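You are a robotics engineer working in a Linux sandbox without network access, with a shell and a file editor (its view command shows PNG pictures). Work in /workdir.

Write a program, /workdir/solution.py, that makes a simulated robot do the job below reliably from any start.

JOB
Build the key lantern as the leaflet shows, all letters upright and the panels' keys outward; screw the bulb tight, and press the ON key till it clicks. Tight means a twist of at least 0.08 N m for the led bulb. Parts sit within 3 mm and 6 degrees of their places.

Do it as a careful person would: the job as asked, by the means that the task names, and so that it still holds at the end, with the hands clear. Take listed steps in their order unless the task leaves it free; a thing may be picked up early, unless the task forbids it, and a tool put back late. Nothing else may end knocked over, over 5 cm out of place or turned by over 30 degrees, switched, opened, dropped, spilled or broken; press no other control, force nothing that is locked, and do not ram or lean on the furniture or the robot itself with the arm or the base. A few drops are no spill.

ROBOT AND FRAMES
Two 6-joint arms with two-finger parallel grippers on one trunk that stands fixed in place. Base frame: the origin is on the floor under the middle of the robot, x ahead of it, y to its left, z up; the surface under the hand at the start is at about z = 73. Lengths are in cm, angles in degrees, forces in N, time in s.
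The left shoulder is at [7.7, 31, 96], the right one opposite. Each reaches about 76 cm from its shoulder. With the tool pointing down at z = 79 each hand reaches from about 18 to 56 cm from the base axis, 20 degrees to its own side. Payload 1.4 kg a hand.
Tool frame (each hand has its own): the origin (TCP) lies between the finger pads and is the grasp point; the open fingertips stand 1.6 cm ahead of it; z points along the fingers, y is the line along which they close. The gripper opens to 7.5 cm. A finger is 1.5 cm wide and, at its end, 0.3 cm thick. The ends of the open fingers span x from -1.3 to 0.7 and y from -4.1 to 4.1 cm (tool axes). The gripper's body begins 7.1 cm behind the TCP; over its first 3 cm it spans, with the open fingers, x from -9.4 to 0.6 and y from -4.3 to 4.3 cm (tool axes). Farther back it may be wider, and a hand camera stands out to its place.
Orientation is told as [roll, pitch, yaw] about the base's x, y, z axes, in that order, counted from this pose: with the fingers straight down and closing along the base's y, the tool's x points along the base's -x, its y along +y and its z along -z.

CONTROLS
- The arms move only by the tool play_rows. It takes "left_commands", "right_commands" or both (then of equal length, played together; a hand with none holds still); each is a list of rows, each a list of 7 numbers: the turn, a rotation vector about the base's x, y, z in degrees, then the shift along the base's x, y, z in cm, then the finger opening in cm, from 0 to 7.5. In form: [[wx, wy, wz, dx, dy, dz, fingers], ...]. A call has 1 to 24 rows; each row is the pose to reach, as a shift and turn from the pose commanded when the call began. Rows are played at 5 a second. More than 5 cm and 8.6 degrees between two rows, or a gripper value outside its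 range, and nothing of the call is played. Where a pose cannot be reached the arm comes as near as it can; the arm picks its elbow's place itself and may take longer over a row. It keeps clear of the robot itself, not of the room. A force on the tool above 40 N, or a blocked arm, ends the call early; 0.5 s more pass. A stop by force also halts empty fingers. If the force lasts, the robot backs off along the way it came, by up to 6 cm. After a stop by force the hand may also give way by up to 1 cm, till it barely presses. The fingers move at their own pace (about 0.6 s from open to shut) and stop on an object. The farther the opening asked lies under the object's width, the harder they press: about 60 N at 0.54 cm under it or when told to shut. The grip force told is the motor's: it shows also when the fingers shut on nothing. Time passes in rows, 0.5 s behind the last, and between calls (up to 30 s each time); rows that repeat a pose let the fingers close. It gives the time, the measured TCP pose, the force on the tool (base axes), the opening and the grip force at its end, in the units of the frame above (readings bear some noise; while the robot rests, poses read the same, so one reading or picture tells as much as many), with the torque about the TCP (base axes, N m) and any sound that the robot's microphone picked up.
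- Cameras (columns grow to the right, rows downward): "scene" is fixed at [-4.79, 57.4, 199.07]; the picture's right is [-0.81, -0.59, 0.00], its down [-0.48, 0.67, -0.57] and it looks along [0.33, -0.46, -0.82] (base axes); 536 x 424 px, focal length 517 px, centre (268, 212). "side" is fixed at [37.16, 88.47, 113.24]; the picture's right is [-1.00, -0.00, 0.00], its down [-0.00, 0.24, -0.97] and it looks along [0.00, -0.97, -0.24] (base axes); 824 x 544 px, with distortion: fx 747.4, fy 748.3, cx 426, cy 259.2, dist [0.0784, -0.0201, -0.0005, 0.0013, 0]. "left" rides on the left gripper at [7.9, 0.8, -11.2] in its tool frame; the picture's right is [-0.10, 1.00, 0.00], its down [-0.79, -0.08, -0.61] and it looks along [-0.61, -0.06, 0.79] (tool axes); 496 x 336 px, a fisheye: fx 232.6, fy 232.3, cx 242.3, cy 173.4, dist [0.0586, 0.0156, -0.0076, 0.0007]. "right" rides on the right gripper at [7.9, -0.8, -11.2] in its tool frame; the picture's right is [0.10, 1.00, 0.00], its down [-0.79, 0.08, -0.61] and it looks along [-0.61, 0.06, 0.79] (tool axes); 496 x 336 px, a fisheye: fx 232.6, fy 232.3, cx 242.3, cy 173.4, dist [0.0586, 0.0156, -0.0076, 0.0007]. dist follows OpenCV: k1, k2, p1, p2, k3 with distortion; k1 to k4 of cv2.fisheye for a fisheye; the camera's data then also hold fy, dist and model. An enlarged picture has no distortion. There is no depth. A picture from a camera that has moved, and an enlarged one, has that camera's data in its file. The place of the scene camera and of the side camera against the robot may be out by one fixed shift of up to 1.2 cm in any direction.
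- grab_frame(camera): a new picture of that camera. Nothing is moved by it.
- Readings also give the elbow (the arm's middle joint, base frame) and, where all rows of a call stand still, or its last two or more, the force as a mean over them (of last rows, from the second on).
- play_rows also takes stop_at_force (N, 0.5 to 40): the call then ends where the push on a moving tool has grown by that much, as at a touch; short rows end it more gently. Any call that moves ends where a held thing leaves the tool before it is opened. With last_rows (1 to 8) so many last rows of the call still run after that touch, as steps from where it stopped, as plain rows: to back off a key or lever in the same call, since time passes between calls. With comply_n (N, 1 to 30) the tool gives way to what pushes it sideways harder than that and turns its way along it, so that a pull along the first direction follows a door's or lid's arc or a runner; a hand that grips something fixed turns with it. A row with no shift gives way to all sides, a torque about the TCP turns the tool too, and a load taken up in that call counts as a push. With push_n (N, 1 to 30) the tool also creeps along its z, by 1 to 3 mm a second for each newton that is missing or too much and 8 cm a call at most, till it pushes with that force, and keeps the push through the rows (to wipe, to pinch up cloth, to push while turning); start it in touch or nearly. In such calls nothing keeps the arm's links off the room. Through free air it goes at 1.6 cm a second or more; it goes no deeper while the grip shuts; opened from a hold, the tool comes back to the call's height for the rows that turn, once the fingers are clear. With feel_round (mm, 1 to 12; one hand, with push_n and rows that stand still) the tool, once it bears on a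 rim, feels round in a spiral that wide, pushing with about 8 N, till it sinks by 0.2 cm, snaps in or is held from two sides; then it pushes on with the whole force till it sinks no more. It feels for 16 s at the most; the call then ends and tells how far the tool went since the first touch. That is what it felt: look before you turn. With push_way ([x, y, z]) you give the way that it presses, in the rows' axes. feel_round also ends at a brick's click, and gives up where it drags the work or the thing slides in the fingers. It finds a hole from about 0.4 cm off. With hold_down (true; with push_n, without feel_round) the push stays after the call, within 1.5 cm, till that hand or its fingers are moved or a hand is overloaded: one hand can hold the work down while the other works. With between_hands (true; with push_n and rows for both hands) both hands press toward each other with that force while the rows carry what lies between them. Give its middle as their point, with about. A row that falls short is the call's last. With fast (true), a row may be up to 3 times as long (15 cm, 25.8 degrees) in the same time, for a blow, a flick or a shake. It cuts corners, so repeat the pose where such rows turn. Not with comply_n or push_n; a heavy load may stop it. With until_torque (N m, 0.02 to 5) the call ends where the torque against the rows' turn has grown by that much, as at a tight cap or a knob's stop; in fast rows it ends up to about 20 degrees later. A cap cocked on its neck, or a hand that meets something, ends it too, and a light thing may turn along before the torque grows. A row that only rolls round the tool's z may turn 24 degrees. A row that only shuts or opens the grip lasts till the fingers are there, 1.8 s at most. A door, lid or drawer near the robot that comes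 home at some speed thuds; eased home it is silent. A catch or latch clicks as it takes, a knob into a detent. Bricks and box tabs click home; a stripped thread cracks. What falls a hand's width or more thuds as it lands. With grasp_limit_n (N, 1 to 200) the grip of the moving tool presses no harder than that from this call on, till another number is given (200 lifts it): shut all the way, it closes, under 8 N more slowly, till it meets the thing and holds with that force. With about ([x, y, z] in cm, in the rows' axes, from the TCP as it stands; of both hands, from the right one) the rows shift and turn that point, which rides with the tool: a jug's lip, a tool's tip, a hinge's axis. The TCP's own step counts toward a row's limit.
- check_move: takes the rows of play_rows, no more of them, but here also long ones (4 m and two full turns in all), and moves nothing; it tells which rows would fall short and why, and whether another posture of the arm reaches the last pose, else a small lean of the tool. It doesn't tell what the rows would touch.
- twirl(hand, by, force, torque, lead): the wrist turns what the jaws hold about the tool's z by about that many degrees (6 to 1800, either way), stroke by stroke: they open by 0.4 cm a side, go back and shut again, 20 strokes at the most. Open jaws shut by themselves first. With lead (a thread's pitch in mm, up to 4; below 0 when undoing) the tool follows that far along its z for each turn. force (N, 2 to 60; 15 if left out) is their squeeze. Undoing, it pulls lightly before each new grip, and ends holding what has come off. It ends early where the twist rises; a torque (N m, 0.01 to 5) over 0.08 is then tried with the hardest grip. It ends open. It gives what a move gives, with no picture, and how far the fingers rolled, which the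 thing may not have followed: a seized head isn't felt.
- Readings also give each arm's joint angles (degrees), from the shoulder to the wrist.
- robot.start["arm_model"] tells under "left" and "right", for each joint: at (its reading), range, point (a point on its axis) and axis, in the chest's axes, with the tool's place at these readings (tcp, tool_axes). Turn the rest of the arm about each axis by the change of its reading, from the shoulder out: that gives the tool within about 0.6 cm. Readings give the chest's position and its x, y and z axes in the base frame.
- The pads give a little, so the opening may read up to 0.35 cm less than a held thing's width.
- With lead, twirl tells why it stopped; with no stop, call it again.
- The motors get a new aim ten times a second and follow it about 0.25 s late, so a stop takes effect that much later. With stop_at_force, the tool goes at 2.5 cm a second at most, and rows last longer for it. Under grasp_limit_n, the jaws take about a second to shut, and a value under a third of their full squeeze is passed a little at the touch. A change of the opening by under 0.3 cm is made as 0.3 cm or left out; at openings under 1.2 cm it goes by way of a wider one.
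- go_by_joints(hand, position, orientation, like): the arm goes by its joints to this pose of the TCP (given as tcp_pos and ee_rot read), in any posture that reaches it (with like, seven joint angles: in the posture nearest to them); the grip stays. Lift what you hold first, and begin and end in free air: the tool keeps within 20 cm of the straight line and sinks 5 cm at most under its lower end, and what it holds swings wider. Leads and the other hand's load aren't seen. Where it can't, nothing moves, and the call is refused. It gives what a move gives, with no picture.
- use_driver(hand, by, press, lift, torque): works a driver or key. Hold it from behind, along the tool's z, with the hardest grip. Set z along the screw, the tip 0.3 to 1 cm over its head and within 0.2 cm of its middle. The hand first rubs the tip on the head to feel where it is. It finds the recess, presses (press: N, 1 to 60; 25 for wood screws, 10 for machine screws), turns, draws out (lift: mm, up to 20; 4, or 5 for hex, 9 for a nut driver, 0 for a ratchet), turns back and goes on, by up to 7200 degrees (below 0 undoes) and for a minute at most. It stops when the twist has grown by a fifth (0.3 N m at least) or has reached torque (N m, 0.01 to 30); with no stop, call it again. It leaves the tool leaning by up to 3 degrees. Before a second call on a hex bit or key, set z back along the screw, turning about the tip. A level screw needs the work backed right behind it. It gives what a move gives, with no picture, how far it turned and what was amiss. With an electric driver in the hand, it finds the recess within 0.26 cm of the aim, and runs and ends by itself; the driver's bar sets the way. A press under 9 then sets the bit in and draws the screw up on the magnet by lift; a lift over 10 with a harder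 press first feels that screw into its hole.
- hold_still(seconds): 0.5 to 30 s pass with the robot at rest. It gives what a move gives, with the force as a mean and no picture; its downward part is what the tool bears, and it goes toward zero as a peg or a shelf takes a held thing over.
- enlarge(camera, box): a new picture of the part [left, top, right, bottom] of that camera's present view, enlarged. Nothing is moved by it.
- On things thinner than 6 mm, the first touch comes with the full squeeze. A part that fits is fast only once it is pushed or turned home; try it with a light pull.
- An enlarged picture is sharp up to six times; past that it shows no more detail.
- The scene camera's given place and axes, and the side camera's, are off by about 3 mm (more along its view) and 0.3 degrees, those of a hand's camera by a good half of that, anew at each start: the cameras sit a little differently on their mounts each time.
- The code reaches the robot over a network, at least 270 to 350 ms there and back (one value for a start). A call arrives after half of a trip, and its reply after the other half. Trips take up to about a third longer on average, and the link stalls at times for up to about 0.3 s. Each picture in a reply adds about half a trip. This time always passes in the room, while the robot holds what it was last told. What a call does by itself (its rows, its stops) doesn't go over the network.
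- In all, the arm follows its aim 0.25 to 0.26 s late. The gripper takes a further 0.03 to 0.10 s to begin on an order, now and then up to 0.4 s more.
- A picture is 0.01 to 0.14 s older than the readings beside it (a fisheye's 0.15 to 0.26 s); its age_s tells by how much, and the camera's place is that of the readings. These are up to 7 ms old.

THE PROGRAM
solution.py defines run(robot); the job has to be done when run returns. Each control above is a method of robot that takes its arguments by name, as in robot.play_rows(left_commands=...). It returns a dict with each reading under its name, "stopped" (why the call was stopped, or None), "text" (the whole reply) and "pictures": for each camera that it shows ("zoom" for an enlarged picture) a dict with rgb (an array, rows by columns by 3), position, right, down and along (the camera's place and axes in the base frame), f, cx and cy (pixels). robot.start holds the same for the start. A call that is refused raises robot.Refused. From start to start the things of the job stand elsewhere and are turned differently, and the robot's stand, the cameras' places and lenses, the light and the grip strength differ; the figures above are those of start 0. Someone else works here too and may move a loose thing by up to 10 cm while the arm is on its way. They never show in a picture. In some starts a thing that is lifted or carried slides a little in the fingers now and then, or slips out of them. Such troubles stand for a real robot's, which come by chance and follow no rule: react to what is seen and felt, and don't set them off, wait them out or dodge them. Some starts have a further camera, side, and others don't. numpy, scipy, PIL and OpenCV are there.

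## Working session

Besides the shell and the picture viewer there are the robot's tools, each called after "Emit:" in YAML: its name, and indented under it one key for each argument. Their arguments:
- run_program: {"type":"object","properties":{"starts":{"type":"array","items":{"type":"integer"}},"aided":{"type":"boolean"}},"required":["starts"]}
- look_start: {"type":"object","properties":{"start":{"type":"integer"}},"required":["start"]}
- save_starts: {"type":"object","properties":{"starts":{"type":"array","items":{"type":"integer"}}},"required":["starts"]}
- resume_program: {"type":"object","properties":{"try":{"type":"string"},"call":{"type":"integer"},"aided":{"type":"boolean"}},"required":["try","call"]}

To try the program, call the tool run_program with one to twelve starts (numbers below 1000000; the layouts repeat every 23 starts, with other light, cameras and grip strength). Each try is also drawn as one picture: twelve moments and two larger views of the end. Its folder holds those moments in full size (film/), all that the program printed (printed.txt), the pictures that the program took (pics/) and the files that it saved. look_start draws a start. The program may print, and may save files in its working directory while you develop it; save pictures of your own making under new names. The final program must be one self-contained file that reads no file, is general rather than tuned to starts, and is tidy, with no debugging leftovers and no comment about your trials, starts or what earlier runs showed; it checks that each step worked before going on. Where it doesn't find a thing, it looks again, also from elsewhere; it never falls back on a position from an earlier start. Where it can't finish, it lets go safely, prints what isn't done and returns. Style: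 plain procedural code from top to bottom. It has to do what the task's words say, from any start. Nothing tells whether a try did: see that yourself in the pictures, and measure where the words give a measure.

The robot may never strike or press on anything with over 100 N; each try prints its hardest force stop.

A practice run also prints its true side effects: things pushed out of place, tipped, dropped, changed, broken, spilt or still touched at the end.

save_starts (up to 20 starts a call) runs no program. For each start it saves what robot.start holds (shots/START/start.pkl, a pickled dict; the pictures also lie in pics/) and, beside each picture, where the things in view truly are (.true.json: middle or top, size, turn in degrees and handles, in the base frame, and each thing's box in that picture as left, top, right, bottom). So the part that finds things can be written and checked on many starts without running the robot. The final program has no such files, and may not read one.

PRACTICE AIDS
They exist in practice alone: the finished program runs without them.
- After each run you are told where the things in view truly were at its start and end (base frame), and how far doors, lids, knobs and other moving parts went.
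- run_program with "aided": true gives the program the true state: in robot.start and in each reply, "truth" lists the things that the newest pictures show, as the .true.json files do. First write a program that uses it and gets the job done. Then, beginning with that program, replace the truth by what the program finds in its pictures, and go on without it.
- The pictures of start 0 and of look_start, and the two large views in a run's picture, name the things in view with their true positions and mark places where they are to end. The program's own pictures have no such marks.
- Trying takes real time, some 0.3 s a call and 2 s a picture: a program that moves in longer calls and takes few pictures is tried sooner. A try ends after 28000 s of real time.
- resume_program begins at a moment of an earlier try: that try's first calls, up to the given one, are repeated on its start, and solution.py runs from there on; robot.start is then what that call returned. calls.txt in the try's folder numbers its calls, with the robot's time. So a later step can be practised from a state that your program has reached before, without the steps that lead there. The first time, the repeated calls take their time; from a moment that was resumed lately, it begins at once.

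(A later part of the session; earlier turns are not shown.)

```bash
cd /workdir; cat src/10_geometry* src/20_shapes* src/30_kinematics*
```

```text
"""Builds the key lantern and presses its ON key.

Lengths are in cm and angles in degrees. A pose is a 4 x 4 matrix, and a twist is a small turn (radians)
and shift. The hand cameras match edge models of the parts. One Kalman filter holds the parts' poses and
the errors of the arms, so every picture also calibrates the arm that took it.
"""
import itertools
from types import SimpleNamespace

import cv2
import numpy as np
from scipy.spatial import ConvexHull
from scipy.spatial.transform import Rotation

cv2.setNumThreads(1)
norm = np.linalg.norm
random = np.random.default_rng(0)
HANDS = ("left", "right")
OTHER = {"left": "right", "right": "left"}
TABLE = 73.0


class Trouble(Exception):
    """A step did not work."""


# ---------------------------------------------------------------- poses (all take arrays as well)

def shift(x=0.0, y=0.0, z=0.0):
    steps = np.stack(np.broadcast_arrays(x, y, z), -1)
    poses = np.tile(np.eye(4), steps.shape[:-1] + (1, 1))
    poses[..., :3, 3] = steps
    return poses


def turn(x=0.0, y=0.0, z=0.0):
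    vectors = np.radians(np.stack(np.broadcast_arrays(x, y, z), -1))
    poses = np.tile(np.eye(4), vectors.shape[:-1] + (1, 1))
    poses[..., :3, :3] = Rotation.from_rotvec(vectors.reshape(-1, 3)).as_matrix().reshape(vectors.shape + (3,))
    return poses


def turn_of(poses):
    """The rotation vectors of poses."""
    matrices = poses[..., :3, :3]
    return Rotation.from_matrix(matrices.reshape(-1, 3, 3)).as_rotvec(degrees=True).reshape(matrices.shape[:-1])


def inverse(poses):
    return np.linalg.inv(poses)


def products(*factors):
    """Every product of one pose from each factor."""
    result = np.eye(4)[None]
    for factor in factors:
        result = (result[:, None] @ np.reshape(factor, (1, -1, 4, 4))).reshape(-1, 4, 4)
    return result


def carry(poses, points):
    return np.asarray(points, float) @ np.swapaxes(poses[..., :3, :3], -1, -2) + poses[..., None, :3, 3]


def unit(vectors):
    return vectors / np.maximum(norm(vectors, axis=-1, keepdims=True), 1e-9)


def twisted(twist):
    return shift(*twist[3:]) @ turn(*np.degrees(twist[:3]))


def adjoint(pose):
    """Maps a twist in the pose's own frame to the frame that the pose is given in."""
    axes = pose[:3, :3]
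    return np.block([[axes, np.zeros((3, 3))], [np.cross(pose[:3, 3], axes.T).T, axes]])


def yaw_of(pose):
    return np.degrees(np.arctan2(pose[1, 0] - pose[0, 1], pose[0, 0] + pose[1, 1]))


def tilt_of(poses):
    return np.degrees(np.arccos(np.clip(poses[..., 2, 2], -1, 1)))


def between(start, end, shares):
    """Poses on the straight way from start to end."""
    shares = np.asarray(shares, float)
    poses = turn(*np.outer(turn_of(end @ inverse(start)), shares)) @ start
    poses[:, :3, 3] = start[:3, 3] + np.outer(shares, end[:3, 3] - start[:3, 3])
    return poses


QUARTERS = turn(z=[0, 90, 180, 270])
DOWN = turn(y=180)


# ---------------------------------------------------------------- shapes
# A shape holds lists of: lines (sharp edges), cones and balls (round outlines), hulls (what hides things),
# bounds (what a hand must not hit) and spots (points of a known colour).

def shape(*parts, **own):
    keys = ("lines", "cones", "balls", "hulls", "bounds", "spots")
    return {key: [item for part in parts + (own,) for item in part.get(key, [])] for key in keys}


def oblong(width, depth, z, x=0.0, y=0.0):
    return np.array([[x + a * width / 2, y + b * depth / 2, z] for a, b in ((1, 1), (-1, 1), (-1, -1), (1, -1))])


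def square(side, z, x=0.0, y=0.0):
    return oblong(side, side, z, x, y)


def circle(radius, z, x=0.0, y=0.0, count=24):
    angles = np.linspace(0, 2 * np.pi, count, endpoint=False)
    return np.c_[x + radius * np.cos(angles), y + radius * np.sin(angles), np.full(count, z)]


def wires(*rings):
    """The edges round each ring and from each ring to the next."""
    pairs = [(ring, np.roll(ring, 1, 0)) for ring in rings] + list(zip(rings, rings[1:]))
    return {"lines": [line for pair in pairs for line in np.stack(pair, 1)]}


def hull(*rings):
    return {"hulls": [np.unique(ConvexHull(np.concatenate(rings)).equations.round(6), axis=0)]}


def bound(*rings, rounded=False):
    low, high = np.concatenate(rings).min(0), np.concatenate(rings).max(0)
    half = (high - low) / 2
    return {"bounds": [np.r_[low + half, (0, 0, half[2], half[0]) if rounded else (*half, 0)]]}


def block(*rings):
    return shape(wires(*rings), hull(*rings), bound(*rings))


def lathe(*profile, x=0.0, y=0.0, rims=True):
    """A convex turned body from (radius, z) pairs."""
    rings = [circle(radius, z, x, y) for radius, z in profile]
    return shape(*[wires(ring) for ring in rings if rims], hull(*rings), bound(*rings, rounded=True),
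                 cones=[(x, y, *low, *high) for low, high in zip(profile, profile[1:])])


def spots(colour, weight, *points):
    return {"spots": [(colour, weight, np.concatenate(points))]}


def around(ring, count=3):
    """Points spread along a ring's sides."""
    return np.concatenate([ring + share * (np.roll(ring, 1, 0) - ring) for share in np.arange(count) / count])


def plinth_shape(width=14.0, depth=17.2, height=3.0, hole=1.06, bore=0.71, socket=1.3, socket_top=2.22,
                 collar=2.16, collar_top=0.8, chamfer=0.2, housing=1.5, housing_top=0.5, stem=0.5, stem_top=0.95):
    top = oblong(width, depth, 0, 0, -1.6)
    return shape(
        block(top - (0, 0, height), top), *[wires(square(hole, 0, x, y)) for x, y, _ in square(10, 0)],
        lathe((collar, 0), (collar, collar_top - chamfer), (collar - chamfer, collar_top)),
        lathe((socket, collar_top), (socket, socket_top)), wires(circle(bore, socket_top)),
        block(square(housing, 0, *SWITCH), square(housing, housing_top, *SWITCH)),
        block(square(stem, housing_top, *SWITCH), square(stem, stem_top, *SWITCH)),
        spots("walnut", 0.7, around(oblong(12.5, 15.5, 0, 0, -1.6), 5), around(square(7, 0))),
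        spots("white", 0.3, circle(1, socket_top, count=8)),
        spots("walnut", -0.5, around(oblong(17, 20.2, -1.5, 0, -1.6), 5)))


def board_shape(width=25.0, depth=24.0, height=0.9):
    return shape(block(oblong(width, depth, -height), oblong(width, depth, 0)),
                 spots("green", 1, around(oblong(23.5, 22.5, 0), 10)),
                 spots("green", -1, around(oblong(27, 26, 0), 10)))


def post_board_shape(length=21.0, width=2.8, height=2.1, y=8.73):
    rack = oblong(length, width, height, 0, y)
    return shape(board_shape(), block(rack * (1, 1, 0), rack), spots("green", -0.6, around(rack, 6)),
                 spots("green", 0.3, around(oblong(18, 3, 0, 0, 3), 5)))


def panel_board_shape(span=5.03, rail=0.74, length=18.9, height=3.0, x=7.5, y=-6.0, ring=1.6, bore=0.73, top=1.43):
    rails = [oblong(rail, length, height, -5 + side * span) for side in (-1, 1)]
    sheets = [oblong(7, 0, z, -5, row) for row in PANEL_ROWS for z in (9, 10.5)]
    return shape(board_shape(), *[block(rail * (1, 1, 0), rail) for rail in rails],
                 lathe((ring, 0), (ring, top), x=x, y=y), wires(circle(bore, top, x, y)),
                 spots("yellow", 0.7, *sheets), spots("green", -0.3, circle(1.2, top, x, y, 8)))


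def post_shape(side=1.8, height=11.2, groove=0.49, floor=0.37, peg=0.71, peg_top=12.33, tip=0.35, chamfer=0.19,
               tenon=1.0, tenon_end=-2.0):
    """The origin is at the foot of the body, and the grooves face +x and +y."""
    s, g, f = side / 2, groove / 2, floor
    section = np.array([(-s, -s, 0), (s, -s, 0), (s, -g, 0), (f, -g, 0), (f, g, 0), (s, g, 0), (s, s, 0),
                        (g, s, 0), (g, f, 0), (-g, f, 0), (-g, s, 0), (-s, s, 0)])
    pieces = [(-s, f, -s, f), (-s, s, -s, -g), (-s, -g, -s, s), (g, s, g, s)]
    return shape(
        wires(section, section + (0, 0, height)), bound(section, section + (0, 0, height)),
        *[hull(list(itertools.product(piece[:2], piece[2:], (0, height)))) for piece in pieces],
        block(square(peg, height), square(peg, peg_top - chamfer), square(tip, peg_top)),
        block(square(tenon - 2 * chamfer, tenon_end), square(tenon, tenon_end + chamfer), square(tenon, 0)),
        spots("beech", 1, np.outer(np.arange(-1, 12), (0, 0, 1))), spots("beech", -1, *[square(4.4, z) for z in (1, 5, 10)]))


def panel_shape(width=9.1, height=11.0, thick=0.41, pitch=1.92, row=1.71, key=1.745, face=1.325, rise=0.965):
    """The origin is at the middle of the lower edge, and the keys face -y."""
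    keys = [carry(shift((i - 1.5) * pitch, -thick / 2, row + j * pitch) @ turn(x=90), [square(key, 0), square(face, rise)])
            for i in range(4) for j in range(4)]
    return shape(block(oblong(width, thick, 0), oblong(width, thick, height)), bound(*np.concatenate(keys)),
                 *[shape(wires(*rings), hull(*rings)) for rings in keys],
                 spots("yellow", 1, around(oblong(8, 0, 9)), around(oblong(8, 0, 10.4)), np.linspace((-4.2, 0, 0.5), (4.2, 0, 0.5), 4)),
                 spots("yellow", -1, around(oblong(9, 0, 12)), [(x, 0, z) for x in (-5.5, 5.5) for z in (1, 5, 10)]))


def frame_shape(side=12.6, height=1.18, window=7.2, hole=0.78):
    bar = oblong(side, (side - window) / 2, 0, 0, (side + window) / 4)
    bars = [carry(quarter, [bar, bar + (0, 0, height)]) for quarter in QUARTERS]
    return shape(wires(square(side, 0), square(side, height)), wires(square(window, 0), square(window, height)),
                 *[wires(square(hole, height, x, y)) for x, y, _ in square(10, 0)],
                 *[shape(hull(*rings), bound(*rings)) for rings in bars],
                 spots("walnut", 1, around(square(11.5, height), 5), around(square(8.3, height), 4)),
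                 spots("walnut", -0.5, around(square(4.5, 0.6))), spots("walnut", -0.5, around(square(15, 0.6), 5)))


def roof_shape(side=8.24, edge=0.34, top=7.63, height=0.67, plug=7.0, depth=0.7, stem=0.5, neck=1.5, knob=0.9, crown=2.6):
    """The origin is under the plate, where it rests on the frame."""
    return shape(block(square(side, 0), square(side, edge), square(top, height)),
                 block(square(plug, -depth), square(plug, 0)), lathe((stem, height), (stem, neck)),
                 lathe((knob, neck), (knob, crown - 0.2), (knob - 0.2, crown)),
                 spots("beech", 0.5, around(square(6.8, height), 4), around(square(4, height))),
                 spots("brass", 0.5, circle(0.5, 2, count=8)), spots("beech", -0.4, around(square(10, 0), 4)),
                 spots("brass", -0.5, circle(2, 1, count=8)))


def tube_shape(outer=2.5, inner=2.2, height=8.0):
    """The origin is at the middle."""
    ends = (-height / 2, height / 2)
    return shape(lathe(*[(outer, z) for z in ends]), *[wires(circle(inner, z)) for z in ends],
                 spots("white", 1, *[circle(2.2, z, count=8) for z in (-3.6, -1.2, 1.2, 3.6)]),
                 spots("white", -0.8, *[circle(4.2, z, count=8) for z in (-5.2, 0, 5.2)]))


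def bulb_shape(globe=1.75, waist=1.3, waist_z=-1.25, neck=0.72, neck_z=-2.48, base=0.66, base_z=-3.73, tip=0.3, end=-4.05):
    """The origin is at the middle of the globe, and the screw base points along -z."""
    rings = [circle(globe * np.cos(angle), globe * np.sin(angle), count=10) for angle in np.linspace(-1.2, 1.2, 5)]
    return shape(hull(*rings), bound(*rings, rounded=True), {"balls": [globe]},
                 lathe((neck, neck_z), (waist, waist_z), rims=False), wires(circle(neck, neck_z)),
                 lathe((tip, end), (base, base_z), (base, neck_z), rims=False), wires(circle(base, base_z)),
                 spots("white", 0.7, circle(1.2, 0, count=8), circle(0.5, 1.1, count=4)),
                 spots("white", 0.3, circle(0.3, -2.3, count=4)),
                 spots("white", -1, circle(3, 0, count=8), circle(1.5, 2.7, count=4), circle(2, -3, count=4)))


def keycap_shape(side=1.75, waist=0.92, top=1.485, height=1.37, mouth=0.85, tall=0.643, o_x=-0.313, o_wide=0.617,
                 n_x=0.328, n_wide=0.516, pen=0.124):
    """The origin is at the middle of the underside, and the word ON stands upright along +y."""
    a, b, c = n_wide / 2, tall / 2, n_wide / 2 - pen
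    letter_n = np.array([(-a, -b), (-c, -b), (-c, b - 0.2), (c, -b), (a, -b), (a, b), (c, b), (c, 0.2 - b), (-c, b), (-a, b)])
    letter_o = [circle(1, 0, count=12) * (o_wide / 2 - inset, b - inset, 0) + (o_x, 0, height) for inset in (0, pen)]
    return shape(block(square(side, 0), square(side, waist), square(top, height)), wires(square(mouth, 0)),
                 *[wires(ring) for ring in letter_o],
                 wires(np.c_[letter_n + (n_x, 0), np.full(10, height)]),
                 spots("red", 1, square(1.3, 0.2), square(1.1, 0.9), around(square(0.6, 0.5))),
                 spots("red", -1, circle(2, 0.7, count=8), square(2, -0.9), square(2, 2.3)))


def leaflet_shape(width=42.0, length=29.7):
    """The origin is at the middle of the lower edge, and the print faces -y."""
    sheet, low = oblong(width, 0.2, 0, 0, 0.1), [(x, 0, z) for x in (-1, 1) for z in (1, 3, 5, 7, 9)]
    return shape(wires(np.r_[sheet[2:], sheet[:1:-1] + (0, 0, length)]), hull(sheet, sheet + (0, 0, length)),
                 bound(sheet, sheet + (0, 3, length)),
                 spots("white", 1, np.linspace((-20, 0, 0.6), (20, 0, 0.6), 14), np.multiply(low, (20.3, 1, 1))),
                 spots("white", -1, np.linspace((-20, -1, -0.5), (20, -1, -0.5), 14), np.multiply(low, (22, 1, 1))))


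def hand_hulls(opening):
    """What the fingers and the palm hide, in the tool's frame."""
    x, z, thick = np.transpose([(0.75, 1.7, 0.4), (-0.55, 1.7, 0.4), (-1.4, 0.7, 0.6), (-4.8, -2.3, 1.9),
                                (0.75, -4.5, 2.8), (-7, -4.5, 2.8)])
    inner = np.full(len(x), opening / 2 - 0.12)
    sides = [hull(np.c_[x, side * inner, z], np.c_[x, side * (opening / 2 + thick), z]) for side in (-1, 1)]
    return shape(*sides, hull(*[oblong(10.4, max(opening + 5.8, 8.8), z, -4.4) for z in (-3.9, -14)]))["hulls"]


SWITCH = (0.0, -8.5)
PANEL_ROWS = (-8.1, -2.7, 2.7, 8.1)
POSTS = [f"post {number}" for number in range(1, 5)]
PANELS = [f"panel {number}" for number in range(1, 5)]
SHAPES = {"plinth": plinth_shape(), "post board": post_board_shape(), "panel board": panel_board_shape(),
          "keycap": keycap_shape(), "bulb": bulb_shape(), "tube": tube_shape(), "frame": frame_shape(),
          "roof": roof_shape(), "leaflet": leaflet_shape(),
          **dict.fromkeys(POSTS, post_shape()), **dict.fromkeys(PANELS, panel_shape())}
SUPPORTS = ("plinth", "post board", "panel board")
STANDING = (*SUPPORTS, "leaflet")

# The ways a thing can rest on a level top, and by how many degrees it may be tilted out of them.
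RESTS = {"plinth": ([shift(z=3.2)], 0.1), "post board": ([shift(z=0.9)], 0.1), "panel board": ([shift(z=0.9)], 0.1),
         "leaflet": ([turn(x=-27)], 1), "frame": ([shift()], 3), "roof": ([shift(z=0.7), shift(z=2.2) @ turn(x=152)], 7),
         "keycap": ([shift(), shift(z=0.9) @ turn(x=90), shift(z=0.5) @ turn(x=35), shift(z=1.35) @ turn(x=180)], 9),
         "bulb": ([shift(z=1.75) @ turn(x=72), shift(z=4)], 12),
         "tube": ([shift(z=z) @ turn(x=tilt) for z, tilt in ((4, 0), (4.3, 30), (4, 60), (2.5, 90))], 10),
         **dict.fromkeys(POSTS, ([shift(z=0.9) @ turn(x=90)], 4)),
         **dict.fromkeys(PANELS, ([shift(z=0.2) @ turn(x=-90), shift(z=1.17) @ turn(x=90)], 6))}


def kind(name):
    return name.rstrip(" 1234")


# ---------------------------------------------------------------- the arms' build (the right mirrors the left)

LOWEST = np.array([-148, -88, 2, -88, 2, -118.0])
HIGHEST = np.array([173, 118, 175, 88, 178, 118.0])
UPPER_ARM, FOREARM, WRIST, TOOL = 26.4, (24.5, 6.0), 7.4, np.array([4.4, 0, 16.63])
SHOULDER = np.array([6, 30, 96.0])
STIFFNESS = np.array([80, 80, 80, 10, 10, 10.0])  # N m per radian
MIRROR = {"left": np.eye(4), "right": np.diag([1.0, -1, 1, 1])}


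def links(hand, joints):
    """The poses of upper arm, forearm, wrist and tool."""
    q = np.moveaxis(np.asarray(joints, float), -1, 0)
    upper = shift(*SHOULDER) @ turn(z=-q[0]) @ shift(2) @ turn(y=q[1])
    fore = upper @ shift(z=UPPER_ARM) @ turn(y=q[2] - 90)
    wrist = fore @ shift(FOREARM[0], 0, FOREARM[1]) @ turn(y=q[3] - 90)
    tool = wrist @ shift(z=-WRIST) @ turn(x=q[4] - 90) @ turn(z=q[5]) @ DOWN @ shift(*TOOL)
    return [MIRROR[hand] @ link @ MIRROR[hand] for link in (upper, fore, wrist, tool)]


def forward(hand, joints):
    return links(hand, joints)[-1]


def backward(hand, poses):
    """The joint angles for tool poses, and the room left before the arm is stretched (about in degrees)."""
    poses = MIRROR[hand] @ poses @ MIRROR[hand]
    axes = poses[..., :3, :3]
    x, y, z = np.moveaxis(poses[..., :3, 3] - axes @ TOOL - SHOULDER, -1, 0)
    heading = np.arctan2(y, x)
    cos, sin = np.cos(heading)[..., None], np.sin(heading)[..., None]
    ahead, aside = cos * axes[..., 0, :] + sin * axes[..., 1, :], cos * axes[..., 1, :] - sin * axes[..., 0, :]
    pitch = np.arctan2(-ahead[..., 2], -axes[..., 2, 2])
    out, up = np.hypot(x, y) - 2 + WRIST * np.sin(pitch), z + WRIST * np.cos(pitch)
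    reach, fore = np.hypot(out, up), np.hypot(*FOREARM)
    bend = np.arccos(np.clip((reach ** 2 - UPPER_ARM ** 2 - fore ** 2) / (2 * UPPER_ARM * fore), -1, 1))
    shoulder = np.arctan2(out, up) - np.arctan2(fore * np.sin(bend), UPPER_ARM + fore * np.cos(bend))
    elbow = bend + np.arctan2(FOREARM[1], FOREARM[0])
    joints = [-heading, shoulder, elbow, pitch + np.pi - shoulder - elbow, np.arccos(np.clip(-aside[..., 2], -1, 1)),
              np.arctan2(-aside[..., 0], aside[..., 1])]
    return np.degrees(np.stack(joints, -1)), 6 * (UPPER_ARM + fore - reach)


def jacobian(hand, joints):
    """The tool's twist in the base frame, about the base's origin, per degree of each joint."""
    poses = forward(hand, joints + np.r_[np.zeros((1, 6)), 0.001 * np.eye(6)])
    steps = poses[1:] @ inverse(poses[0])
    return np.c_[np.radians(turn_of(steps)), steps[:, :3, 3]].T / 0.001


def gravity(joints):
    """How the arm's weight loads each joint, roughly."""
    upper, fore, wrist = np.sin(np.radians(np.cumsum(joints[..., 1:4], -1) - (0, 13.8, 0))).T
    loads = np.zeros(np.shape(joints))
    loads[..., 3] = 0.15 * wrist * np.sin(np.radians(joints[..., 4]))
    loads[..., 2] = loads[..., 3] + 0.45 * fore
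    loads[..., 1] = loads[..., 2] + 0.8 * upper
    return loads


# Balls that fill the arm, as (x, y, z, radius) in the frame of their link.
FINGER_BALLS = np.array([(x, radius, z, radius) for z, radius, row in (
    (1.42, 0.18, (-0.28, 0.1, 0.48)), (0.8, 0.28, (-0.85, -0.25, 0.38)), (0, 0.38, (-1.5, -0.6, 0.28)),
    (-1, 0.6, (-2.3, -1.1, 0.05)), (-2.2, 0.87, (-3.3, -1.8, -0.2)), (-3.6, 1.15, (-5.5, -3, -0.5)),
    (-5, 1.35, (-8.2, -5.7, -3.2, -0.7))) for x in row])
LINK_BALLS = [np.array(balls, float) for balls in (
    [(0, 0, z, 5) for z in (12, 19, 26)],
    [(x, 0, 6, 4.5) for x in (4, 10, 16)] + [(21, 0, 3, 4.5)],
    [(0, 0, 0, 4.5), (0, 0, -7.4, 4), (4.5, 0, -7.4, 3.4), (7, 0, -7.4, 3.4), (0, 0, -4, 4)],
    [(x, y, -6.6, 1.35) for x in (-8.2, -5.7, -3.2, -0.7) for y in (-3.1, -1, 1, 3.1)]
    + [(-4.4, 0, -10, 3.3), (-4.4, 0, -13, 3.3), (-8.3, 0, -9, 1.8), (9, 0, -12.5, 2.6)]
    + [(x, 0, -12.3, 1.1) for x in (0, 2, 4, 6)])]


def hand_balls(opening):
    return np.concatenate(LINK_BALLS[3:] + [(FINGER_BALLS + (0, opening / 2, 0, 0)) * (1, side, 1, 1) for side in (-1, 1)])
```

```bash
cd /workdir; cat src/40_belief* src/50_motion*
```

```text
# ---------------------------------------------------------------- what the robot believes
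# Each node has a pose on its parent (None is the room, and a hand's name its tool). The filter's state holds
# a twist for each node and, for each arm, the errors of its joints (offset, sag under weight, slack) and
# a shift of the whole arm.

CAMERAS = {hand: f"{hand} camera" for hand in HANDS}
SLOTS = {hand: slice(21 * i, 21 * i + 21) for i, hand in enumerate(HANDS)}
SLOTS.update({name: slice(42 + 6 * i, 48 + 6 * i) for i, name in enumerate([*CAMERAS.values(), *SHAPES])})
SIZE = 42 + 6 * (len(SLOTS) - 2)
SLACK = np.array([0.17, 0.16, 0.16, 0.26, 0.24, 0.24])
BACKLASH = np.array([0.12, 0.08, 0.04, 0.02, 0.09, 0.07])

world = SimpleNamespace(robot=None, poses={}, parents={}, errors={}, covariance=None, arms={}, placed={}, notes={})


def joint_error(hand, joints):
    """What the true joint angles have over their readings, backlash aside."""
    offset, sag, slack = world.errors[hand][:18].reshape(3, 6)
    return offset + sag * gravity(joints) + slack


def joints_now(hand):
    arm = world.arms[hand]
    return arm.read + joint_error(hand, arm.read) - arm.side * BACKLASH


def base_of(hand):
    return shift(*world.errors[hand][18:])


def tool_at(hand, joints):
    return base_of(hand) @ forward(hand, joints)


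def where(name):
    """The pose of a node or a tool in the base frame."""
    if name is None:
        return np.eye(4)
    if name in HANDS:
        return tool_at(name, joints_now(name))
    return where(world.parents[name]) @ world.poses[name]


def sensitivity(name):
    """How the filter's state moves a node, as a twist in the base frame."""
    if name is not None and name not in HANDS:
        matrix = sensitivity(world.parents[name])
        matrix[:, SLOTS[name]] = adjoint(where(name))
        return matrix
    matrix = np.zeros((6, SIZE))
    if name in HANDS:
        moves = adjoint(base_of(name)) @ jacobian(name, joints_now(name))
        matrix[:, SLOTS[name]] = np.c_[moves, moves * gravity(world.arms[name].read), moves, np.eye(6)[:, 3:]]
    return matrix


def relative_sensitivity(name, other):
    """How the filter's state moves a node against another, as a twist in the node's own frame."""
    return adjoint(inverse(where(name))) @ (sensitivity(name) - sensitivity(other))


def correct(change):
    for hand in HANDS:
        world.errors[hand] = world.errors[hand] + change[SLOTS[hand]]
    for name in world.poses:
        world.poses[name] = world.poses[name] @ twisted(change[SLOTS[name]])


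def observe(rows, misfit, noise):
    """Updates the filter with a linear measurement."""
    gain = world.covariance @ rows.T @ np.linalg.inv(rows @ world.covariance @ rows.T + np.diag(np.square(noise)))
    world.covariance = world.covariance - gain @ rows @ world.covariance
    correct(gain @ misfit)


def loosen(name, angle, length, frame=None):
    """Adds doubt to a node's pose, about the axes of a frame (by default the base's axes at the node)."""
    pose = where(name)
    to_own = adjoint(inverse(pose) @ (shift(*pose[:3, 3]) if frame is None else frame))
    spread = np.r_[np.radians(angle) * np.ones(3), length * np.ones(3)]
    world.covariance[SLOTS[name], SLOTS[name]] += to_own * spread ** 2 @ to_own.T


def assume(name, parent, pose, angle, length, frame=None):
    """Starts a node afresh at a pose on its parent."""
    world.parents[name], world.poses[name] = parent, pose
    world.covariance[SLOTS[name], :] = world.covariance[:, SLOTS[name]] = 0
    loosen(name, angle, length, frame)


def hand_over(name, parent):
    """Gives a node another parent and leaves it where it is."""
    change = np.eye(SIZE)
    change[SLOTS[name]] = relative_sensitivity(name, parent)
    world.covariance = change @ world.covariance @ change.T
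    world.poses[name], world.parents[name] = inverse(where(parent)) @ where(name), parent


def forget(name):
    world.poses.pop(name, None)
    world.parents.pop(name, None)


def children(name):
    return [child for child in world.poses if world.parents[child] == name and child in SHAPES]


def known(name):
    return name is None or name in HANDS or name in world.poses and known(world.parents[name])


def things():
    return [name for name in SHAPES if known(name)]


def middle_of(name):
    bounds = np.array(SHAPES[name]["bounds"])
    return carry(where(name), [(bounds[:, :3] + bounds[:, 3:6]).max(0) / 2 + (bounds[:, :3] - bounds[:, 3:6]).min(0) / 2])[0]


def size_of(name):
    """The radius of a ball round a thing."""
    return norm(carry(where(name), skin(SHAPES[name]["bounds"])) - middle_of(name), axis=1).max()


def snapshot():
    return dict(world.poses), dict(world.parents), dict(world.errors), world.covariance.copy()


def restore(saved):
    world.poses, world.parents, world.errors, world.covariance = (item.copy() for item in saved)


def renew_slack(hand, travel):
    """A joint that has travelled takes up its slack anew."""
    kept = np.exp(-travel / 12)
    world.errors[hand] = world.errors[hand] * np.r_[np.ones(12), kept, np.ones(3)]
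    scale, index = np.ones(SIZE), np.arange(SIZE)[SLOTS[hand]][12:18]
    scale[index] = kept
    world.covariance *= np.outer(scale, scale)
    world.covariance[index, index] += (1 - kept ** 2) * SLACK ** 2


# ---------------------------------------------------------------- keeping clear

ROOM = [(shift(), (60, 0, TABLE - 10, 45, 100, 10, 0)), (shift(), (-2, 0, 45, 15, 45, 46, 0))]


def load_of(hand):
    """The things that move with a hand."""
    held = children(hand)
    return held + [child for name in held for child in children(name)]


def arm_balls(hand, joints, opening):
    groups = LINK_BALLS[:3] + [hand_balls(opening)]
    centres = [carry(base_of(hand) @ link, balls[:, :3]) for link, balls in zip(links(hand, joints), groups)]
    return np.concatenate(centres, -2), np.concatenate(groups)[:, 3]


def obstacles(hand, skip=()):
    """All that an arm must not hit: the room, the things and the other arm (with no hand given, neither arm)."""
    items = ROOM + world.notes["unseen"]
    for name in things():
        if name not in skip and not (hand and name in load_of(hand)):
            items += [(where(name), bounds) for bounds in SHAPES[name]["bounds"]]
    if hand:
        other = OTHER[hand]
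        centres, radii = arm_balls(other, joints_now(other), world.arms[other].width)
        items += [(shift(), (*centre, 0, 0, radius + 3, radius + 3)) for centre, radius in zip(centres, radii) if radius > 1.3]
    return scene_of(items)


def scene_of(items):
    frames, bounds = (np.array(column, float) for column in zip(*items))
    return inverse(frames @ shift(*bounds[:, :3].T)), bounds[:, 3:]


def gaps(points, frame, size):
    """How far points lie outside one bound."""
    over = np.abs(points @ frame[:3, :3].T + frame[:3, 3]) - size[:3]
    x, y, z = np.moveaxis(over, -1, 0)
    flat = np.hypot(np.maximum(x, 0), np.maximum(y, 0)) + np.minimum(np.maximum(x, y), 0) - size[3]
    return np.hypot(np.maximum(flat, 0), np.maximum(z, 0)) + np.minimum(np.maximum(flat, z), 0)


def clearance(centres, radii, scene, enough=4.0):
    """The least gap between balls (last axis but one) and a scene, up to a gap that is enough."""
    shape, centres = centres.shape[:-1], centres.reshape(-1, 3)
    least, radii = np.full(len(centres), enough), np.broadcast_to(radii, shape).ravel()
    lowest = centres[:, 2] - radii - enough
    for frame, size in zip(*scene):
        middle = -frame[:3, 3] @ frame[:3, :3]
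        extent = (size[:3] + (size[3], size[3], 0)) @ np.abs(frame[:3, :3])
        near = np.flatnonzero(lowest < middle[2] + extent[2])
        for axis in (1, 0):
            near = near[np.abs(centres[near, axis] - middle[axis]) < extent[axis] + enough + radii[near]]
        least[near] = np.minimum(least[near], gaps(centres[near], frame, size) - radii[near])
    return least.reshape(shape).min(-1)


def skin(bounds):
    """Points on some bounds."""
    points = []
    for x, y, z, a, b, c, radius in bounds:
        for level in np.linspace(z - c, z + c, 2 + int(c)):
            points.append(circle(radius + a, level, x, y, 8) if radius else around(oblong(2 * a, 2 * b, level, x, y), 1 + int(max(a, b))))
    return np.concatenate(points)


def room_for(hand, joints, scene, opening, load=None):
    """The clearance of an arm in each posture, with a load given as points in the tool's frame."""
    centres, radii = arm_balls(hand, joints, opening)
    if load is not None:
        centres = np.concatenate([centres, carry(tool_at(hand, joints), load)], -2)
        radii = np.r_[radii, np.zeros(len(load))]
    return clearance(centres, radii, scene)


def reach(hand, poses):
    """The true joint angles for tool poses, and their margin to the arm's limits."""
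    joints, stretch = backward(hand, inverse(base_of(hand)) @ poses)
    read = joints - world.errors[hand][:6]
    return joints, np.minimum(np.minimum(read - LOWEST, HIGHEST - read).min(-1), stretch)


# ---------------------------------------------------------------- moving the arms

FRICTION = np.array([0.38, 1.2, 0.85, 0.85, 0.72, 0.75])
WEIGHTS = {"plinth": 4.5, "keycap": 0, "bulb": 0.15, "tube": 0.4, "post": 0.2, "panel": 0.6, "frame": 0.8, "roof": 0.7}


def read_pose(reply, hand):
    axes = Rotation.from_euler("xyz", reply[f"{hand}_ee_rot"], degrees=True).as_matrix()
    pose = shift(*reply[f"{hand}_tcp_pos"])
    pose[:3, :3] = axes
    return pose @ DOWN


def read_joints(reply, hand):
    return (backward(hand, read_pose(reply, hand))[0] + np.delete(reply[f"{hand}_joint angles"], 2)) / 2


def take_readings(reply):
    for hand, arm in world.arms.items():
        joints = read_joints(reply, hand)
        renew_slack(hand, np.maximum(np.abs(joints - arm.read) - 0.1, 0))
        arm.read, arm.width = joints, reply[f"{hand}_gripper_width"]
    world.notes["reply"] = reply
    world.notes["heard"] += "".join(line for line in reply["text"].splitlines() if line.startswith("heard"))
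    return reply["stopped"]


def take_charge(hand):
    """Makes the commanded pose known again, by commanding the pose that the arm is in."""
    arm = world.arms[hand]
    arm.aim = np.clip(arm.read, LOWEST + 1, HIGHEST - 1)
    pose = forward(hand, arm.aim)
    angles = Rotation.from_matrix((pose @ DOWN)[:3, :3]).as_euler("xyz", degrees=True)
    try:
        take_readings(world.robot.go_by_joints(hand=hand, position=pose[:3, 3].tolist(), orientation=angles.tolist()))
    except world.robot.Refused:
        pass


def spaced(hand, corners, length, angle):
    """Postures along a way through corner postures, with steps no longer than given."""
    path = []
    for start, end in zip(corners, corners[1:]):
        poses = forward(hand, np.linspace(start, end, 7))
        far = norm(np.diff(poses[:, :3, 3], axis=0), axis=1).max() / length
        turned = norm(turn_of(poses[1:] @ inverse(poses[:-1])), axis=1).max() / angle
        path += list(np.linspace(start, end, 2 + int(6 * max(far, turned)))[1:])


def play(hand, aims, opening=None, **options):
    """Commands joint angles, one set a row. Returns why the arm stopped early, if it did."""
    arm = world.arms[hand]
    arm.opening = arm.opening if opening is None else float(np.clip(opening, 0, 7.5))
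    path = [arm.aim]
    for aim in np.clip(aims, LOWEST + 0.5, HIGHEST - 0.5):
        path += list(spaced(hand, [path[-1], aim], 4.9, 8.4))
    for first in range(1, len(path), 24):
        start, poses = forward(hand, arm.aim), forward(hand, path[first:first + 24])
        rows = np.c_[turn_of(poses @ inverse(start)), poses[:, :3, 3] - start[:3, 3], np.full(len(poses), arm.opening)]
        stopped = take_readings(world.robot.play_rows(**{f"{hand}_commands": rows.tolist()}, **options))
        arm.aim = path[first:first + 24][-1]
        if stopped:
            take_charge(hand)
            return stopped
    return None


def aims_for(hand, path):
    """The commands that take the true joints along a path: ahead of it by each moving joint's friction."""
    arm = world.arms[hand]
    path = np.asarray(path, float)
    aims, push, last = [], np.zeros(6), joints_now(hand)
    for joints in path:
        moving = np.abs(joints - last) > 0.12
        push, last = np.where(moving, np.sign(joints - last), push), np.where(moving, joints, last)
        arm.side = np.where(push == 0, arm.side, push)
        lag = np.where(push > 0, arm.lag[0], np.where(push < 0, arm.lag[1], arm.lag.mean(0)))
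        aims.append(joints - joint_error(hand, joints) + arm.side * BACKLASH + lag)
    return np.array(aims)


def give(hand, joints, force, point):
    """How far each joint gives while the tool exerts a force at a point."""
    moves = jacobian(hand, joints)
    return np.degrees(np.degrees(force @ (moves[3:] + np.cross(moves[:3].T, point).T)) / 100 / STIFFNESS)


def bearing(hand, joints):
    """How far each joint gives under what the hand holds."""
    return sum((give(hand, joints, np.array([0, 0, WEIGHTS[kind(name)]]), carry(
        tool_at(hand, joints) @ inverse(where(hand)), [middle_of(name)])[0]) for name in children(hand)), np.zeros(6))


def drive(hand, path, opening=None, learn=False):
    """Moves along a path of true joint angles in free air. Slow moves teach the joints' friction."""
    arm, before, load = world.arms[hand], world.arms[hand].read, bearing(hand, path[-1])
    stopped = play(hand, aims_for(hand, path) + np.linspace(bearing(hand, path[0]), load, len(path)), opening)
    if stopped:
        raise Trouble(f"the {hand} arm was stopped: {stopped}")
    for joint in np.flatnonzero(learn & (np.abs(arm.read - before) > 0.7)):
        way = int(arm.side[joint] < 0)
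        lag = np.clip(arm.side[joint] * (arm.aim - load - arm.read)[joint], 0.3 * FRICTION[joint], 2 * FRICTION[joint])
        arm.lag[way, joint] += 0.3 * (arm.side[joint] * lag - arm.lag[way, joint])


def raised(hand, joints, count=120):
    """A posture, and random postures above and behind it."""
    pose, heading = tool_at(hand, joints), turn(z=(1 if hand == "right" else -1) * joints[0])
    up, back, pitch = (random.uniform(0, 1, (count, 3)) * random.uniform(0, 1, (count, 1)) * (24, 16, 40)).T
    poses = shift(*pose[:3, 3]) @ heading @ shift(-back, 0, up) @ turn(y=-pitch) @ inverse(heading) @ shift(*-pose[:3, 3]) @ pose
    found, margin = reach(hand, poses)
    return np.r_[[joints], found[margin > 2]]


def travel(hand, goal, opening=None):
    """Takes an arm and its load to a posture by a way that keeps clear of everything. Empty fingers move half way."""
    arm, start, scene = world.arms[hand], joints_now(hand), obstacles(hand)
    load = [carry(inverse(where(hand)) @ where(name), skin(SHAPES[name]["bounds"])) for name in load_of(hand)]
    load, opening = (np.concatenate(load), None) if load else (None, opening)
    widths = (arm.width, arm.width if opening is None else opening)
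    firsts, lasts = raised(hand, start), raised(hand, goal)
    ways = [(start, start, goal, goal)]
    ways += [(start, firsts[random.integers(len(firsts))], lasts[random.integers(len(lasts))], goal) for _ in range(250)]
    ways.sort(key=lambda way: np.abs(np.diff(way, axis=0) * (1, 1, 1, 0.7, 0.7, 0.5)).max(1).sum())
    ends = [room_for(hand, joints, scene, width, load) for joints, width in zip((start, goal), widths)]
    best = (-np.inf, None)
    for way in ways[:20] + ways[20::4]:
        way = [corner for corner, before in zip(way, (None,) + way) if before is None or (corner != before).any()]
        path = spaced(hand, way, 1.5, 5)
        steps, half = np.arange(1, len(path) + 1), len(path) // 2
        wanted = np.minimum(np.minimum(ends[0] + 0.3 * steps - 0.4, ends[1] + 0.3 * steps[::-1] - 0.4), 3)
        spare = min((room_for(hand, path[part], scene, width, load) - wanted[part]).min()
                    for part, width in zip((slice(half + 1), slice(half, None)), widths))
        best = max(best, (spare, way), key=lambda item: item[0])
        if spare >= 0:
            break
    if best[0] < -2:
        raise Trouble(f"no clear way for the {hand} arm")
    legs = [spaced(hand, leg, 4.2, 7.3) for leg in zip(best[1], best[1][1:])]
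    path = np.concatenate([np.r_[leg, leg[-1:]] for leg in legs])
    half = len(path) // 2 * (abs(widths[0] - widths[1]) > 0.3)
    if half:
        drive(hand, path[:half])
    drive(hand, path[half:], opening)


def straight(hand, pose, step=1.0, opening=None):
    """Moves the tool to a pose in a straight line."""
    now = where(hand)
    count = 2 + int(max(norm(pose[:3, 3] - now[:3, 3]) / step, norm(turn_of(pose @ inverse(now))) / (3 * step)))
    shares = np.arange(1, count + 1) / count
    path, margin = reach(hand, between(now, pose, 1 - (1 - shares) ** 1.4))
    if margin.min() < 0:
        raise Trouble(f"the {hand} arm cannot reach")
    drive(hand, path, opening, learn=step <= 1)


def settle(hand, pose, tolerance=0.2):
    """Goes straight to a pose, and on until the readings agree."""
    for _ in range(3):
        straight(hand, pose)
        if norm(where(hand)[:3, 3] - pose[:3, 3]) < tolerance:
            break


def fingers(hand, opening, force=200):
    """Moves the fingers alone, with the arm relaxed. Returns their opening."""
    arm = world.arms[hand]
    play(hand, [arm.read + arm.lag.mean(0)] * 4, opening, grasp_limit_n=force)
    return arm.width


def camera_pose(picture):
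    pose = shift(*picture["position"])
    pose[:3, :3] = Rotation.from_matrix(np.array([picture[key] for key in ("right", "down", "along")]).T).as_matrix()
    return pose


def station(hand, far, bearing, pitch, height=98.0):
    """A posture above the table from which the camera looks down and outward."""
    pose = shift(*SHOULDER[:2], height) @ turn(z=bearing) @ shift(far) @ turn(y=-pitch) @ DOWN
    return reach(hand, MIRROR[hand] @ pose @ MIRROR[hand])[0]


def first_doubt(hand):
    """The covariance of an arm's errors. They leave the tool's position nearly right in the middle of its range."""
    joints = station(hand, 40, -10, 0, 80)
    moves = (adjoint(shift(*-forward(hand, joints)[:3, 3])) @ jacobian(hand, joints))[3:]
    ties = np.eye(21)
    ties[18:, :12] = -np.c_[moves, moves * gravity(joints)]
    spread = np.r_[0.7, 0.7, 0.7, 3, 3, 3, np.full(6, 0.7), SLACK, np.full(3, 0.4)]
    return ties * spread ** 2 @ ties.T


def wake_up(robot):
    world.robot, world.covariance = robot, np.zeros((SIZE, SIZE))
    world.notes.update(unseen=[], heard="")
    for hand in HANDS:
        joints, lens = read_joints(robot.start, hand), robot.start["pictures"][hand]
        mount = inverse(forward(hand, joints)) @ camera_pose(lens)
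        world.arms[hand] = SimpleNamespace(read=joints, aim=joints, side=np.zeros(6), lag=np.array([FRICTION, -FRICTION]),
                                           opening=7.5, width=7.5, mount=mount, lens=lens, table=BRIGHT_TABLE)
        world.errors[hand] = np.zeros(21)
        world.covariance[SLOTS[hand], SLOTS[hand]] = first_doubt(hand)
        assume(CAMERAS[hand], hand, mount, 0.25, 0.16)
    for hand in HANDS:
        take_charge(hand)
```

```bash
cd /workdir; cat src/60_vision*
```

```text
# ---------------------------------------------------------------- matching edges

def project(lens, points):
    """Pixels for points in the camera's frame."""
    flat = points[..., :2] / np.maximum(points[..., 2:], 0.1)
    if lens.get("model") == "fisheye":
        radius = norm(points[..., :2], axis=-1, keepdims=True) + 1e-9
        angle = np.arctan2(radius, points[..., 2:])
        flat = points[..., :2] / radius * angle * np.polyval([*lens["dist"][::-1], 1], angle ** 2)
    return flat * (lens["f"], lens.get("fy", lens["f"])) + (lens["cx"], lens["cy"])


def photograph(hand, target=None, radius=None):
    """A picture from a hand's camera: all of its view, or a ball round a target enlarged."""
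    arm = world.arms[hand]
    if target is None:
        picture = world.robot.grab_frame(camera=hand)["pictures"][hand]
    else:
        point, size = carry(inverse(where(CAMERAS[hand])), [target])[0], np.array(arm.lens["rgb"].shape[1::-1])
        half = np.clip(arm.lens["f"] * np.arctan(radius / norm(point)), 42, 130)
        middle = np.clip(project(arm.lens, point), half, size - half)
        picture = world.robot.enlarge(camera=hand, box=np.r_[middle - half, middle + half].tolist())["pictures"]["zoom"]
    seen = backward(hand, camera_pose(picture) @ inverse(arm.mount))[0]
    arm.read = np.where(np.abs(seen - arm.read) < 0.15, (seen + arm.read) / 2, seen)
    image = cv2.GaussianBlur(8 * np.sqrt(picture["rgb"].astype(np.float32) + 4), (0, 0), 1.0)
    return {**picture, "hand": hand, "image": image, "maps": {}}


def outlines(form, eye):
    """The sharp edges of a shape, with the outlines that its round parts show to an eye."""
    lines = list(form["lines"])
    for x, y, r0, z0, r1, z1 in form["cones"]:
        away = eye[:2] - (x, y)
        cosine = (r0 + (r1 - r0) / (z1 - z0) * (eye[2] - z0)) / max(norm(away), 1e-6)
        for side in (-1, 1) * bool(abs(cosine) < 1):
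            angle = np.arctan2(away[1], away[0]) + side * np.arccos(cosine)
            lines.append([(x + r * np.cos(angle), y + r * np.sin(angle), z) for r, z in ((r0, z0), (r1, z1))])
    for radius in form["balls"]:
        share = (radius / norm(eye)) ** 2
        axes = np.linalg.svd(eye[None])[2]
        ring = share * eye + circle(radius * np.sqrt(1 - share), 0, count=36) @ axes[[1, 2, 0]]
        lines += [line for line in wires(ring)["lines"] if line[:, 2].min() > -0.65 * radius]
    return np.array(lines)


def hidden(points, eye, hulls):
    """Which points lie behind or in any of some convex hulls."""
    planes, starts = np.concatenate(hulls), np.cumsum([0] + [len(planes) for planes in hulls[:-1]])
    height = planes[:, :3] @ points.T + planes[:, 3:] + 0.03
    slope = planes[:, :3] @ (eye - points).T
    share = -height / np.where(np.abs(slope) < 1e-9, 1e-9, slope)
    enters = np.maximum.reduceat(np.where(slope < 0, share, 0), starts)
    leaves = np.minimum.reduceat(np.where(slope >= 0, share, 1), starts)
    return (np.maximum(enters, 0) < np.minimum(leaves, 1)).any(0)


def in_sight(hand, points, tool=None, skip=()):
    """Which points are hidden from a hand's camera by no thing and not by the hand, were the tool at a pose."""
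    tool = where(hand) if tool is None else tool
    eye, clear = (tool @ world.poses[CAMERAS[hand]])[:3, 3], np.ones(len(points), bool)
    blockers = [(tool, hand_hulls(world.arms[hand].width), 20)]
    blockers += [(tool @ inverse(where(hand)) @ where(name) if name in load_of(hand) else where(name),
                  SHAPES[name]["hulls"], 20 if "board" in name else 13) for name in things() if name not in skip]
    for pose, hulls, size in blockers:
        back = inverse(pose)
        near = clear & (norm(np.cross(unit(points - eye), pose[:3, 3] - eye), axis=1) < size)
        if near.any():
            clear[near] = ~hidden(carry(back, points[near]), carry(back, [eye])[0], hulls)
    return clear


def in_camera(view, name):
    return inverse(where(CAMERAS[view["hand"]])) @ where(name)


def edge_samples(view, name):
    """Points along the visible edges of a thing: their places, directions and the length each stands for."""
    pose = in_camera(view, name)
    lines = outlines(SHAPES[name], inverse(pose)[:3, 3])
    ends = project(view, carry(pose, lines.reshape(-1, 3))).reshape(-1, 2, 2)
    pixels = norm(ends[:, 1] - ends[:, 0], axis=1)
    counts = np.clip(np.ceil(pixels / 8), 1, 150).astype(int) * (pixels > 2)
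    index = np.repeat(np.arange(len(lines)), counts)
    shares = (np.arange(len(index)) - np.repeat(np.cumsum(counts) - counts, counts) + 0.5) / counts[index]
    spans = (lines[:, 1] - lines[:, 0])[index]
    points = lines[index, 0] + shares[:, None] * spans
    seen = carry(pose, points)
    at = project(view, seen)
    keep = (seen[:, 2] > 3) & (at > 4).all(1) & (at < np.array(view["rgb"].shape[1::-1]) - 4).all(1)
    keep[keep] = in_sight(view["hand"], carry(where(name), points[keep]))
    return points[keep], unit(spans[keep]), (norm(spans, axis=1) / counts[index])[keep]


def imaged(view, pose, points, directions):
    """Where edge points show, their edges' normals, and how the pixels move with the thing's twist."""
    seen = carry(pose, points)
    at = project(view, seen)
    slopes = np.stack([project(view, seen + 0.001 * axis) - at for axis in pose[:3, :3].T], -1) / 0.001
    along = unit(np.einsum("nij,nj->ni", slopes, directions))
    return at, along[:, ::-1] * (1, -1), np.concatenate([np.cross(points[:, None], slopes), slopes], -1)


def nearest_edges(view, at, normals, span):
    """How far along each normal the likeliest edge lies, and how sure it is."""
    steps, profile = np.arange(-span - 2, span + 3), 0
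    for side in (-1.5, 0, 1.5):
        grid = ((at + side * normals[:, ::-1] * (1, -1))[:, None] + steps[:, None] * normals[:, None] - 0.5).astype(np.float32)
        profile = profile + cv2.remap(view["image"], grid, None, cv2.INTER_LINEAR, borderMode=cv2.BORDER_REPLICATE) / 3
    slope = norm(profile[:, 2:] - profile[:, :-2], axis=2) / 2
    before, here, after = slope[:, :-2], slope[:, 1:-1], slope[:, 2:]
    merit = ((here > before) & (here >= after)) * np.minimum(here, 4) * np.exp(-2 * (steps[2:-2] / span) ** 2)
    best = np.arange(len(at)), merit.argmax(1)
    a, b, c = before[best], here[best], after[best]
    offset = steps[2:-2][best[1]] + np.clip((a - c) / np.minimum(2 * (a - 2 * b + c), -1e-6), -0.5, 0.5)
    return offset, np.clip((b - 0.8) / 1.7, 0, 1) * (merit[best] > 0)


def edge_maps(view, radius):
    """For eight directions, how much of an edge of that direction lies within a radius of each pixel."""
    maps = view["maps"]
    if 0 not in maps:
        x, y = (cv2.Sobel(view["image"], cv2.CV_32F, *order) / 8 for order in ((1, 0), (0, 1)))
        xx, xy, yy = (cv2.GaussianBlur((a * b).sum(2), (0, 0), 1.0) for a, b in ((x, x), (x, y), (y, y)))
        maps[0] = []
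        for angle in np.arange(8) * np.pi / 8:
            across = np.maximum(np.cos(angle) ** 2 * xx + np.sin(2 * angle) * xy + np.sin(angle) ** 2 * yy, 0)
            strength = np.sqrt(across) - 1.3 * np.sqrt(np.maximum(xx + yy - across, 0))
            maps[0].append(np.clip((strength - 0.6) / 2.5, 0, 1).astype(np.float32))
    if radius not in maps:
        box = np.ones((radius + 1, radius + 1), np.uint8)
        maps[radius] = np.array([cv2.blur(cv2.dilate(item, box), box.shape) for item in maps[0]])
    return maps[radius]


def hunt(view, at, normals, motion, covariance):
    """Searches the poses that a covariance allows, from coarse to fine, for the twist that fits edges best."""
    root = np.linalg.cholesky(covariance + 1e-10 * np.eye(6))
    some = random.permutation(len(at))[:300]
    at, moves = at[some], motion[some].reshape(-1, 6) @ root
    _, gains, axes = np.linalg.svd(moves / np.sqrt(len(at)), full_matrices=False)
    if gains[0] < 1.2:
        return np.zeros(6)
    bins = np.round(np.arctan2(normals[some, 1], normals[some, 0]) * 8 / np.pi).astype(int) % 8
    moves, (height, width) = (axes @ moves.T).astype(np.float32), view["image"].shape[:2]
    radius = next((r for r in (2, 4, 8, 16) if np.prod(np.maximum(3 * gains / r, 1)) < 2000), 32)
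    elite, spread = np.zeros((1, 6)), np.full(6, 1.3)
    for radius in [r for r in (32, 16, 8, 4, 2) if r <= radius] + [2]:
        count = 3000 if len(elite) == 1 else 1200
        trials = np.r_[elite, elite[random.integers(len(elite), size=count)] + random.normal(size=(count, 6)) * spread]
        x, y = np.moveaxis((at.astype(np.float32) + (trials.astype(np.float32) @ moves).reshape(len(trials), -1, 2)).astype(np.int32), -1, 0)
        fit = edge_maps(view, radius).ravel()[(bins * height + np.clip(y, 0, height - 1)) * width + np.clip(x, 0, width - 1)]
        elite = trials[np.argsort(0.003 * (trials ** 2).sum(1) - fit.mean(1))[:16]]
        spread = np.minimum(0.45 * radius / gains, 0.6)
    return root @ axes.T @ elite[0]


def match(view, names):
    """Fits things that move together to a picture and updates the filter.

    Returns the share of edges found, and as evidence the length of those found less that of those missed.
    """
    camera, prior = CAMERAS[view["hand"]], world.covariance
    samples = {name: edge_samples(view, name) for name in names}
    if sum(len(points) for points, _, _ in samples.values()) < 15:
        return 0.0, -np.inf
    leader = relative_sensitivity(names[0], camera)
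    doubt = leader @ prior @ leader.T
    moves = [(carry(link, points), directions @ link[:3, :3].T) for name, (points, directions, _) in samples.items()
             for link in [inverse(where(names[0])) @ where(name)]]
    twist = hunt(view, *imaged(view, in_camera(view, names[0]), *map(np.concatenate, zip(*moves))), doubt)
    moved = prior @ leader.T @ np.linalg.solve(doubt + 1e-10 * np.eye(6), twist)
    correct(moved)
    for step, span in enumerate((7, 5, 4, 3, 3)):
        if step in (0, 2):
            samples = {name: edge_samples(view, name) for name in names}
        rows, information, pull, found = [], [], [], []
        for name, (points, directions, lengths) in samples.items():
            if len(points):
                at, normals, motion = imaged(view, in_camera(view, name), points, directions)
                slopes = np.einsum("ni,nij->nj", normals, motion)
                offset, sure = nearest_edges(view, at, normals, span)
                noise = 0.35 ** 2 + 0.018 ** 2 * (slopes[:, 3:] ** 2).sum(1)
                weights = sure * lengths / 1.5 / noise / (1 + offset ** 2 / (noise + (span / 4) ** 2))
                floor = np.eye(6) + (slopes.T * weights @ slopes) * np.r_[np.full(3, 0.001), np.full(3, 0.01)] ** 2
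                information.append(np.linalg.solve(floor, slopes.T * weights @ slopes))
                pull.append(np.linalg.solve(floor, slopes.T @ (weights * offset)))
                rows.append(relative_sensitivity(name, camera))
                found.append(np.c_[sure * np.exp(-offset ** 2 / (2 * noise + 1.5)), lengths])
        if not rows:
            return 0.0, -np.inf
        weighted = np.concatenate([item @ row for item, row in zip(information, rows)])
        gain = prior @ np.concatenate(rows).T
        gain = gain @ np.linalg.inv(np.eye(len(weighted)) + weighted @ gain)
        change = gain @ (np.concatenate(pull) + weighted @ moved) - moved
        correct(change)
        moved = moved + change
    posterior = prior - gain @ weighted @ prior
    world.covariance = (posterior + posterior.T) / 2
    found, lengths = np.concatenate(found).T
    return np.average(found, weights=lengths), (found - 0.45) @ lengths


def confirm(view, names, least=0.4):
    """Matches things and keeps the result only if enough of their edges are there."""
    saved = snapshot()
    quality = match(view, names)[0]
    if quality < least:
        restore(saved)
    return quality >= least


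def refit(view, name, angle, length, frame=None):
    """Matches a thing that may have moved a little, or much more if that fits clearly better. Returns the quality."""
    saved, results = snapshot(), []
    for scale, handicap in ((1, 0), (4, 0.05), (12, 0.08)):
        restore(saved)
        loosen(name, np.minimum(np.multiply(angle, scale), 15), np.multiply(length, scale), frame)
        quality, evidence = match(view, [name])
        results.append((evidence - handicap * (abs(evidence) + 5), quality, snapshot(), scale))
    _, quality, best, scale = max(results, key=lambda result: result[0])
    restore(best if quality > 0.45 else saved)
    report("refit", name, view, [quality, float(scale), *[result[0] for result in results]])
    return quality


def go_and_view(hand, target, distance, towards, points, skip=()):
    """Takes a hand's camera to where it sees a target and most of some points, from about a direction."""
    count, towards, now = 6000, unit(np.array(towards, float)), joints_now(hand)
    out = unit(towards + random.normal(size=(count, 3)) * 0.5)
    aside = unit(np.cross(out, random.normal(size=(count, 3))))
    rays = shift(*(target + out * distance * random.uniform(0.9, 1.35, (count, 1))).T)
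    rays[:, :3, :3] = np.stack([np.cross(out, aside), aside, -out], -1)
    tools = rays @ turn(y=random.uniform(12, 19, count)) @ turn(x=random.uniform(-12, 12, count))
    tools = tools @ shift(*-world.poses[CAMERAS[hand]][:3, 3])
    joints, margin = reach(hand, tools)
    costs = np.degrees(np.arccos(out @ towards)) + 0.25 * np.abs(joints - now).max(1)
    order = np.argsort(costs)
    order = order[margin[order] > 5]
    order = order[room_for(hand, joints[order], obstacles(hand), 7.5) > 3][:60] if len(order) else order
    if not len(order):
        raise Trouble(f"the {hand} camera finds no place to look from")
    best = min(order, key=lambda index: costs[index] - 150 * in_sight(hand, points, tools[index], skip).mean())
    travel(hand, joints[best], 7.5)
```

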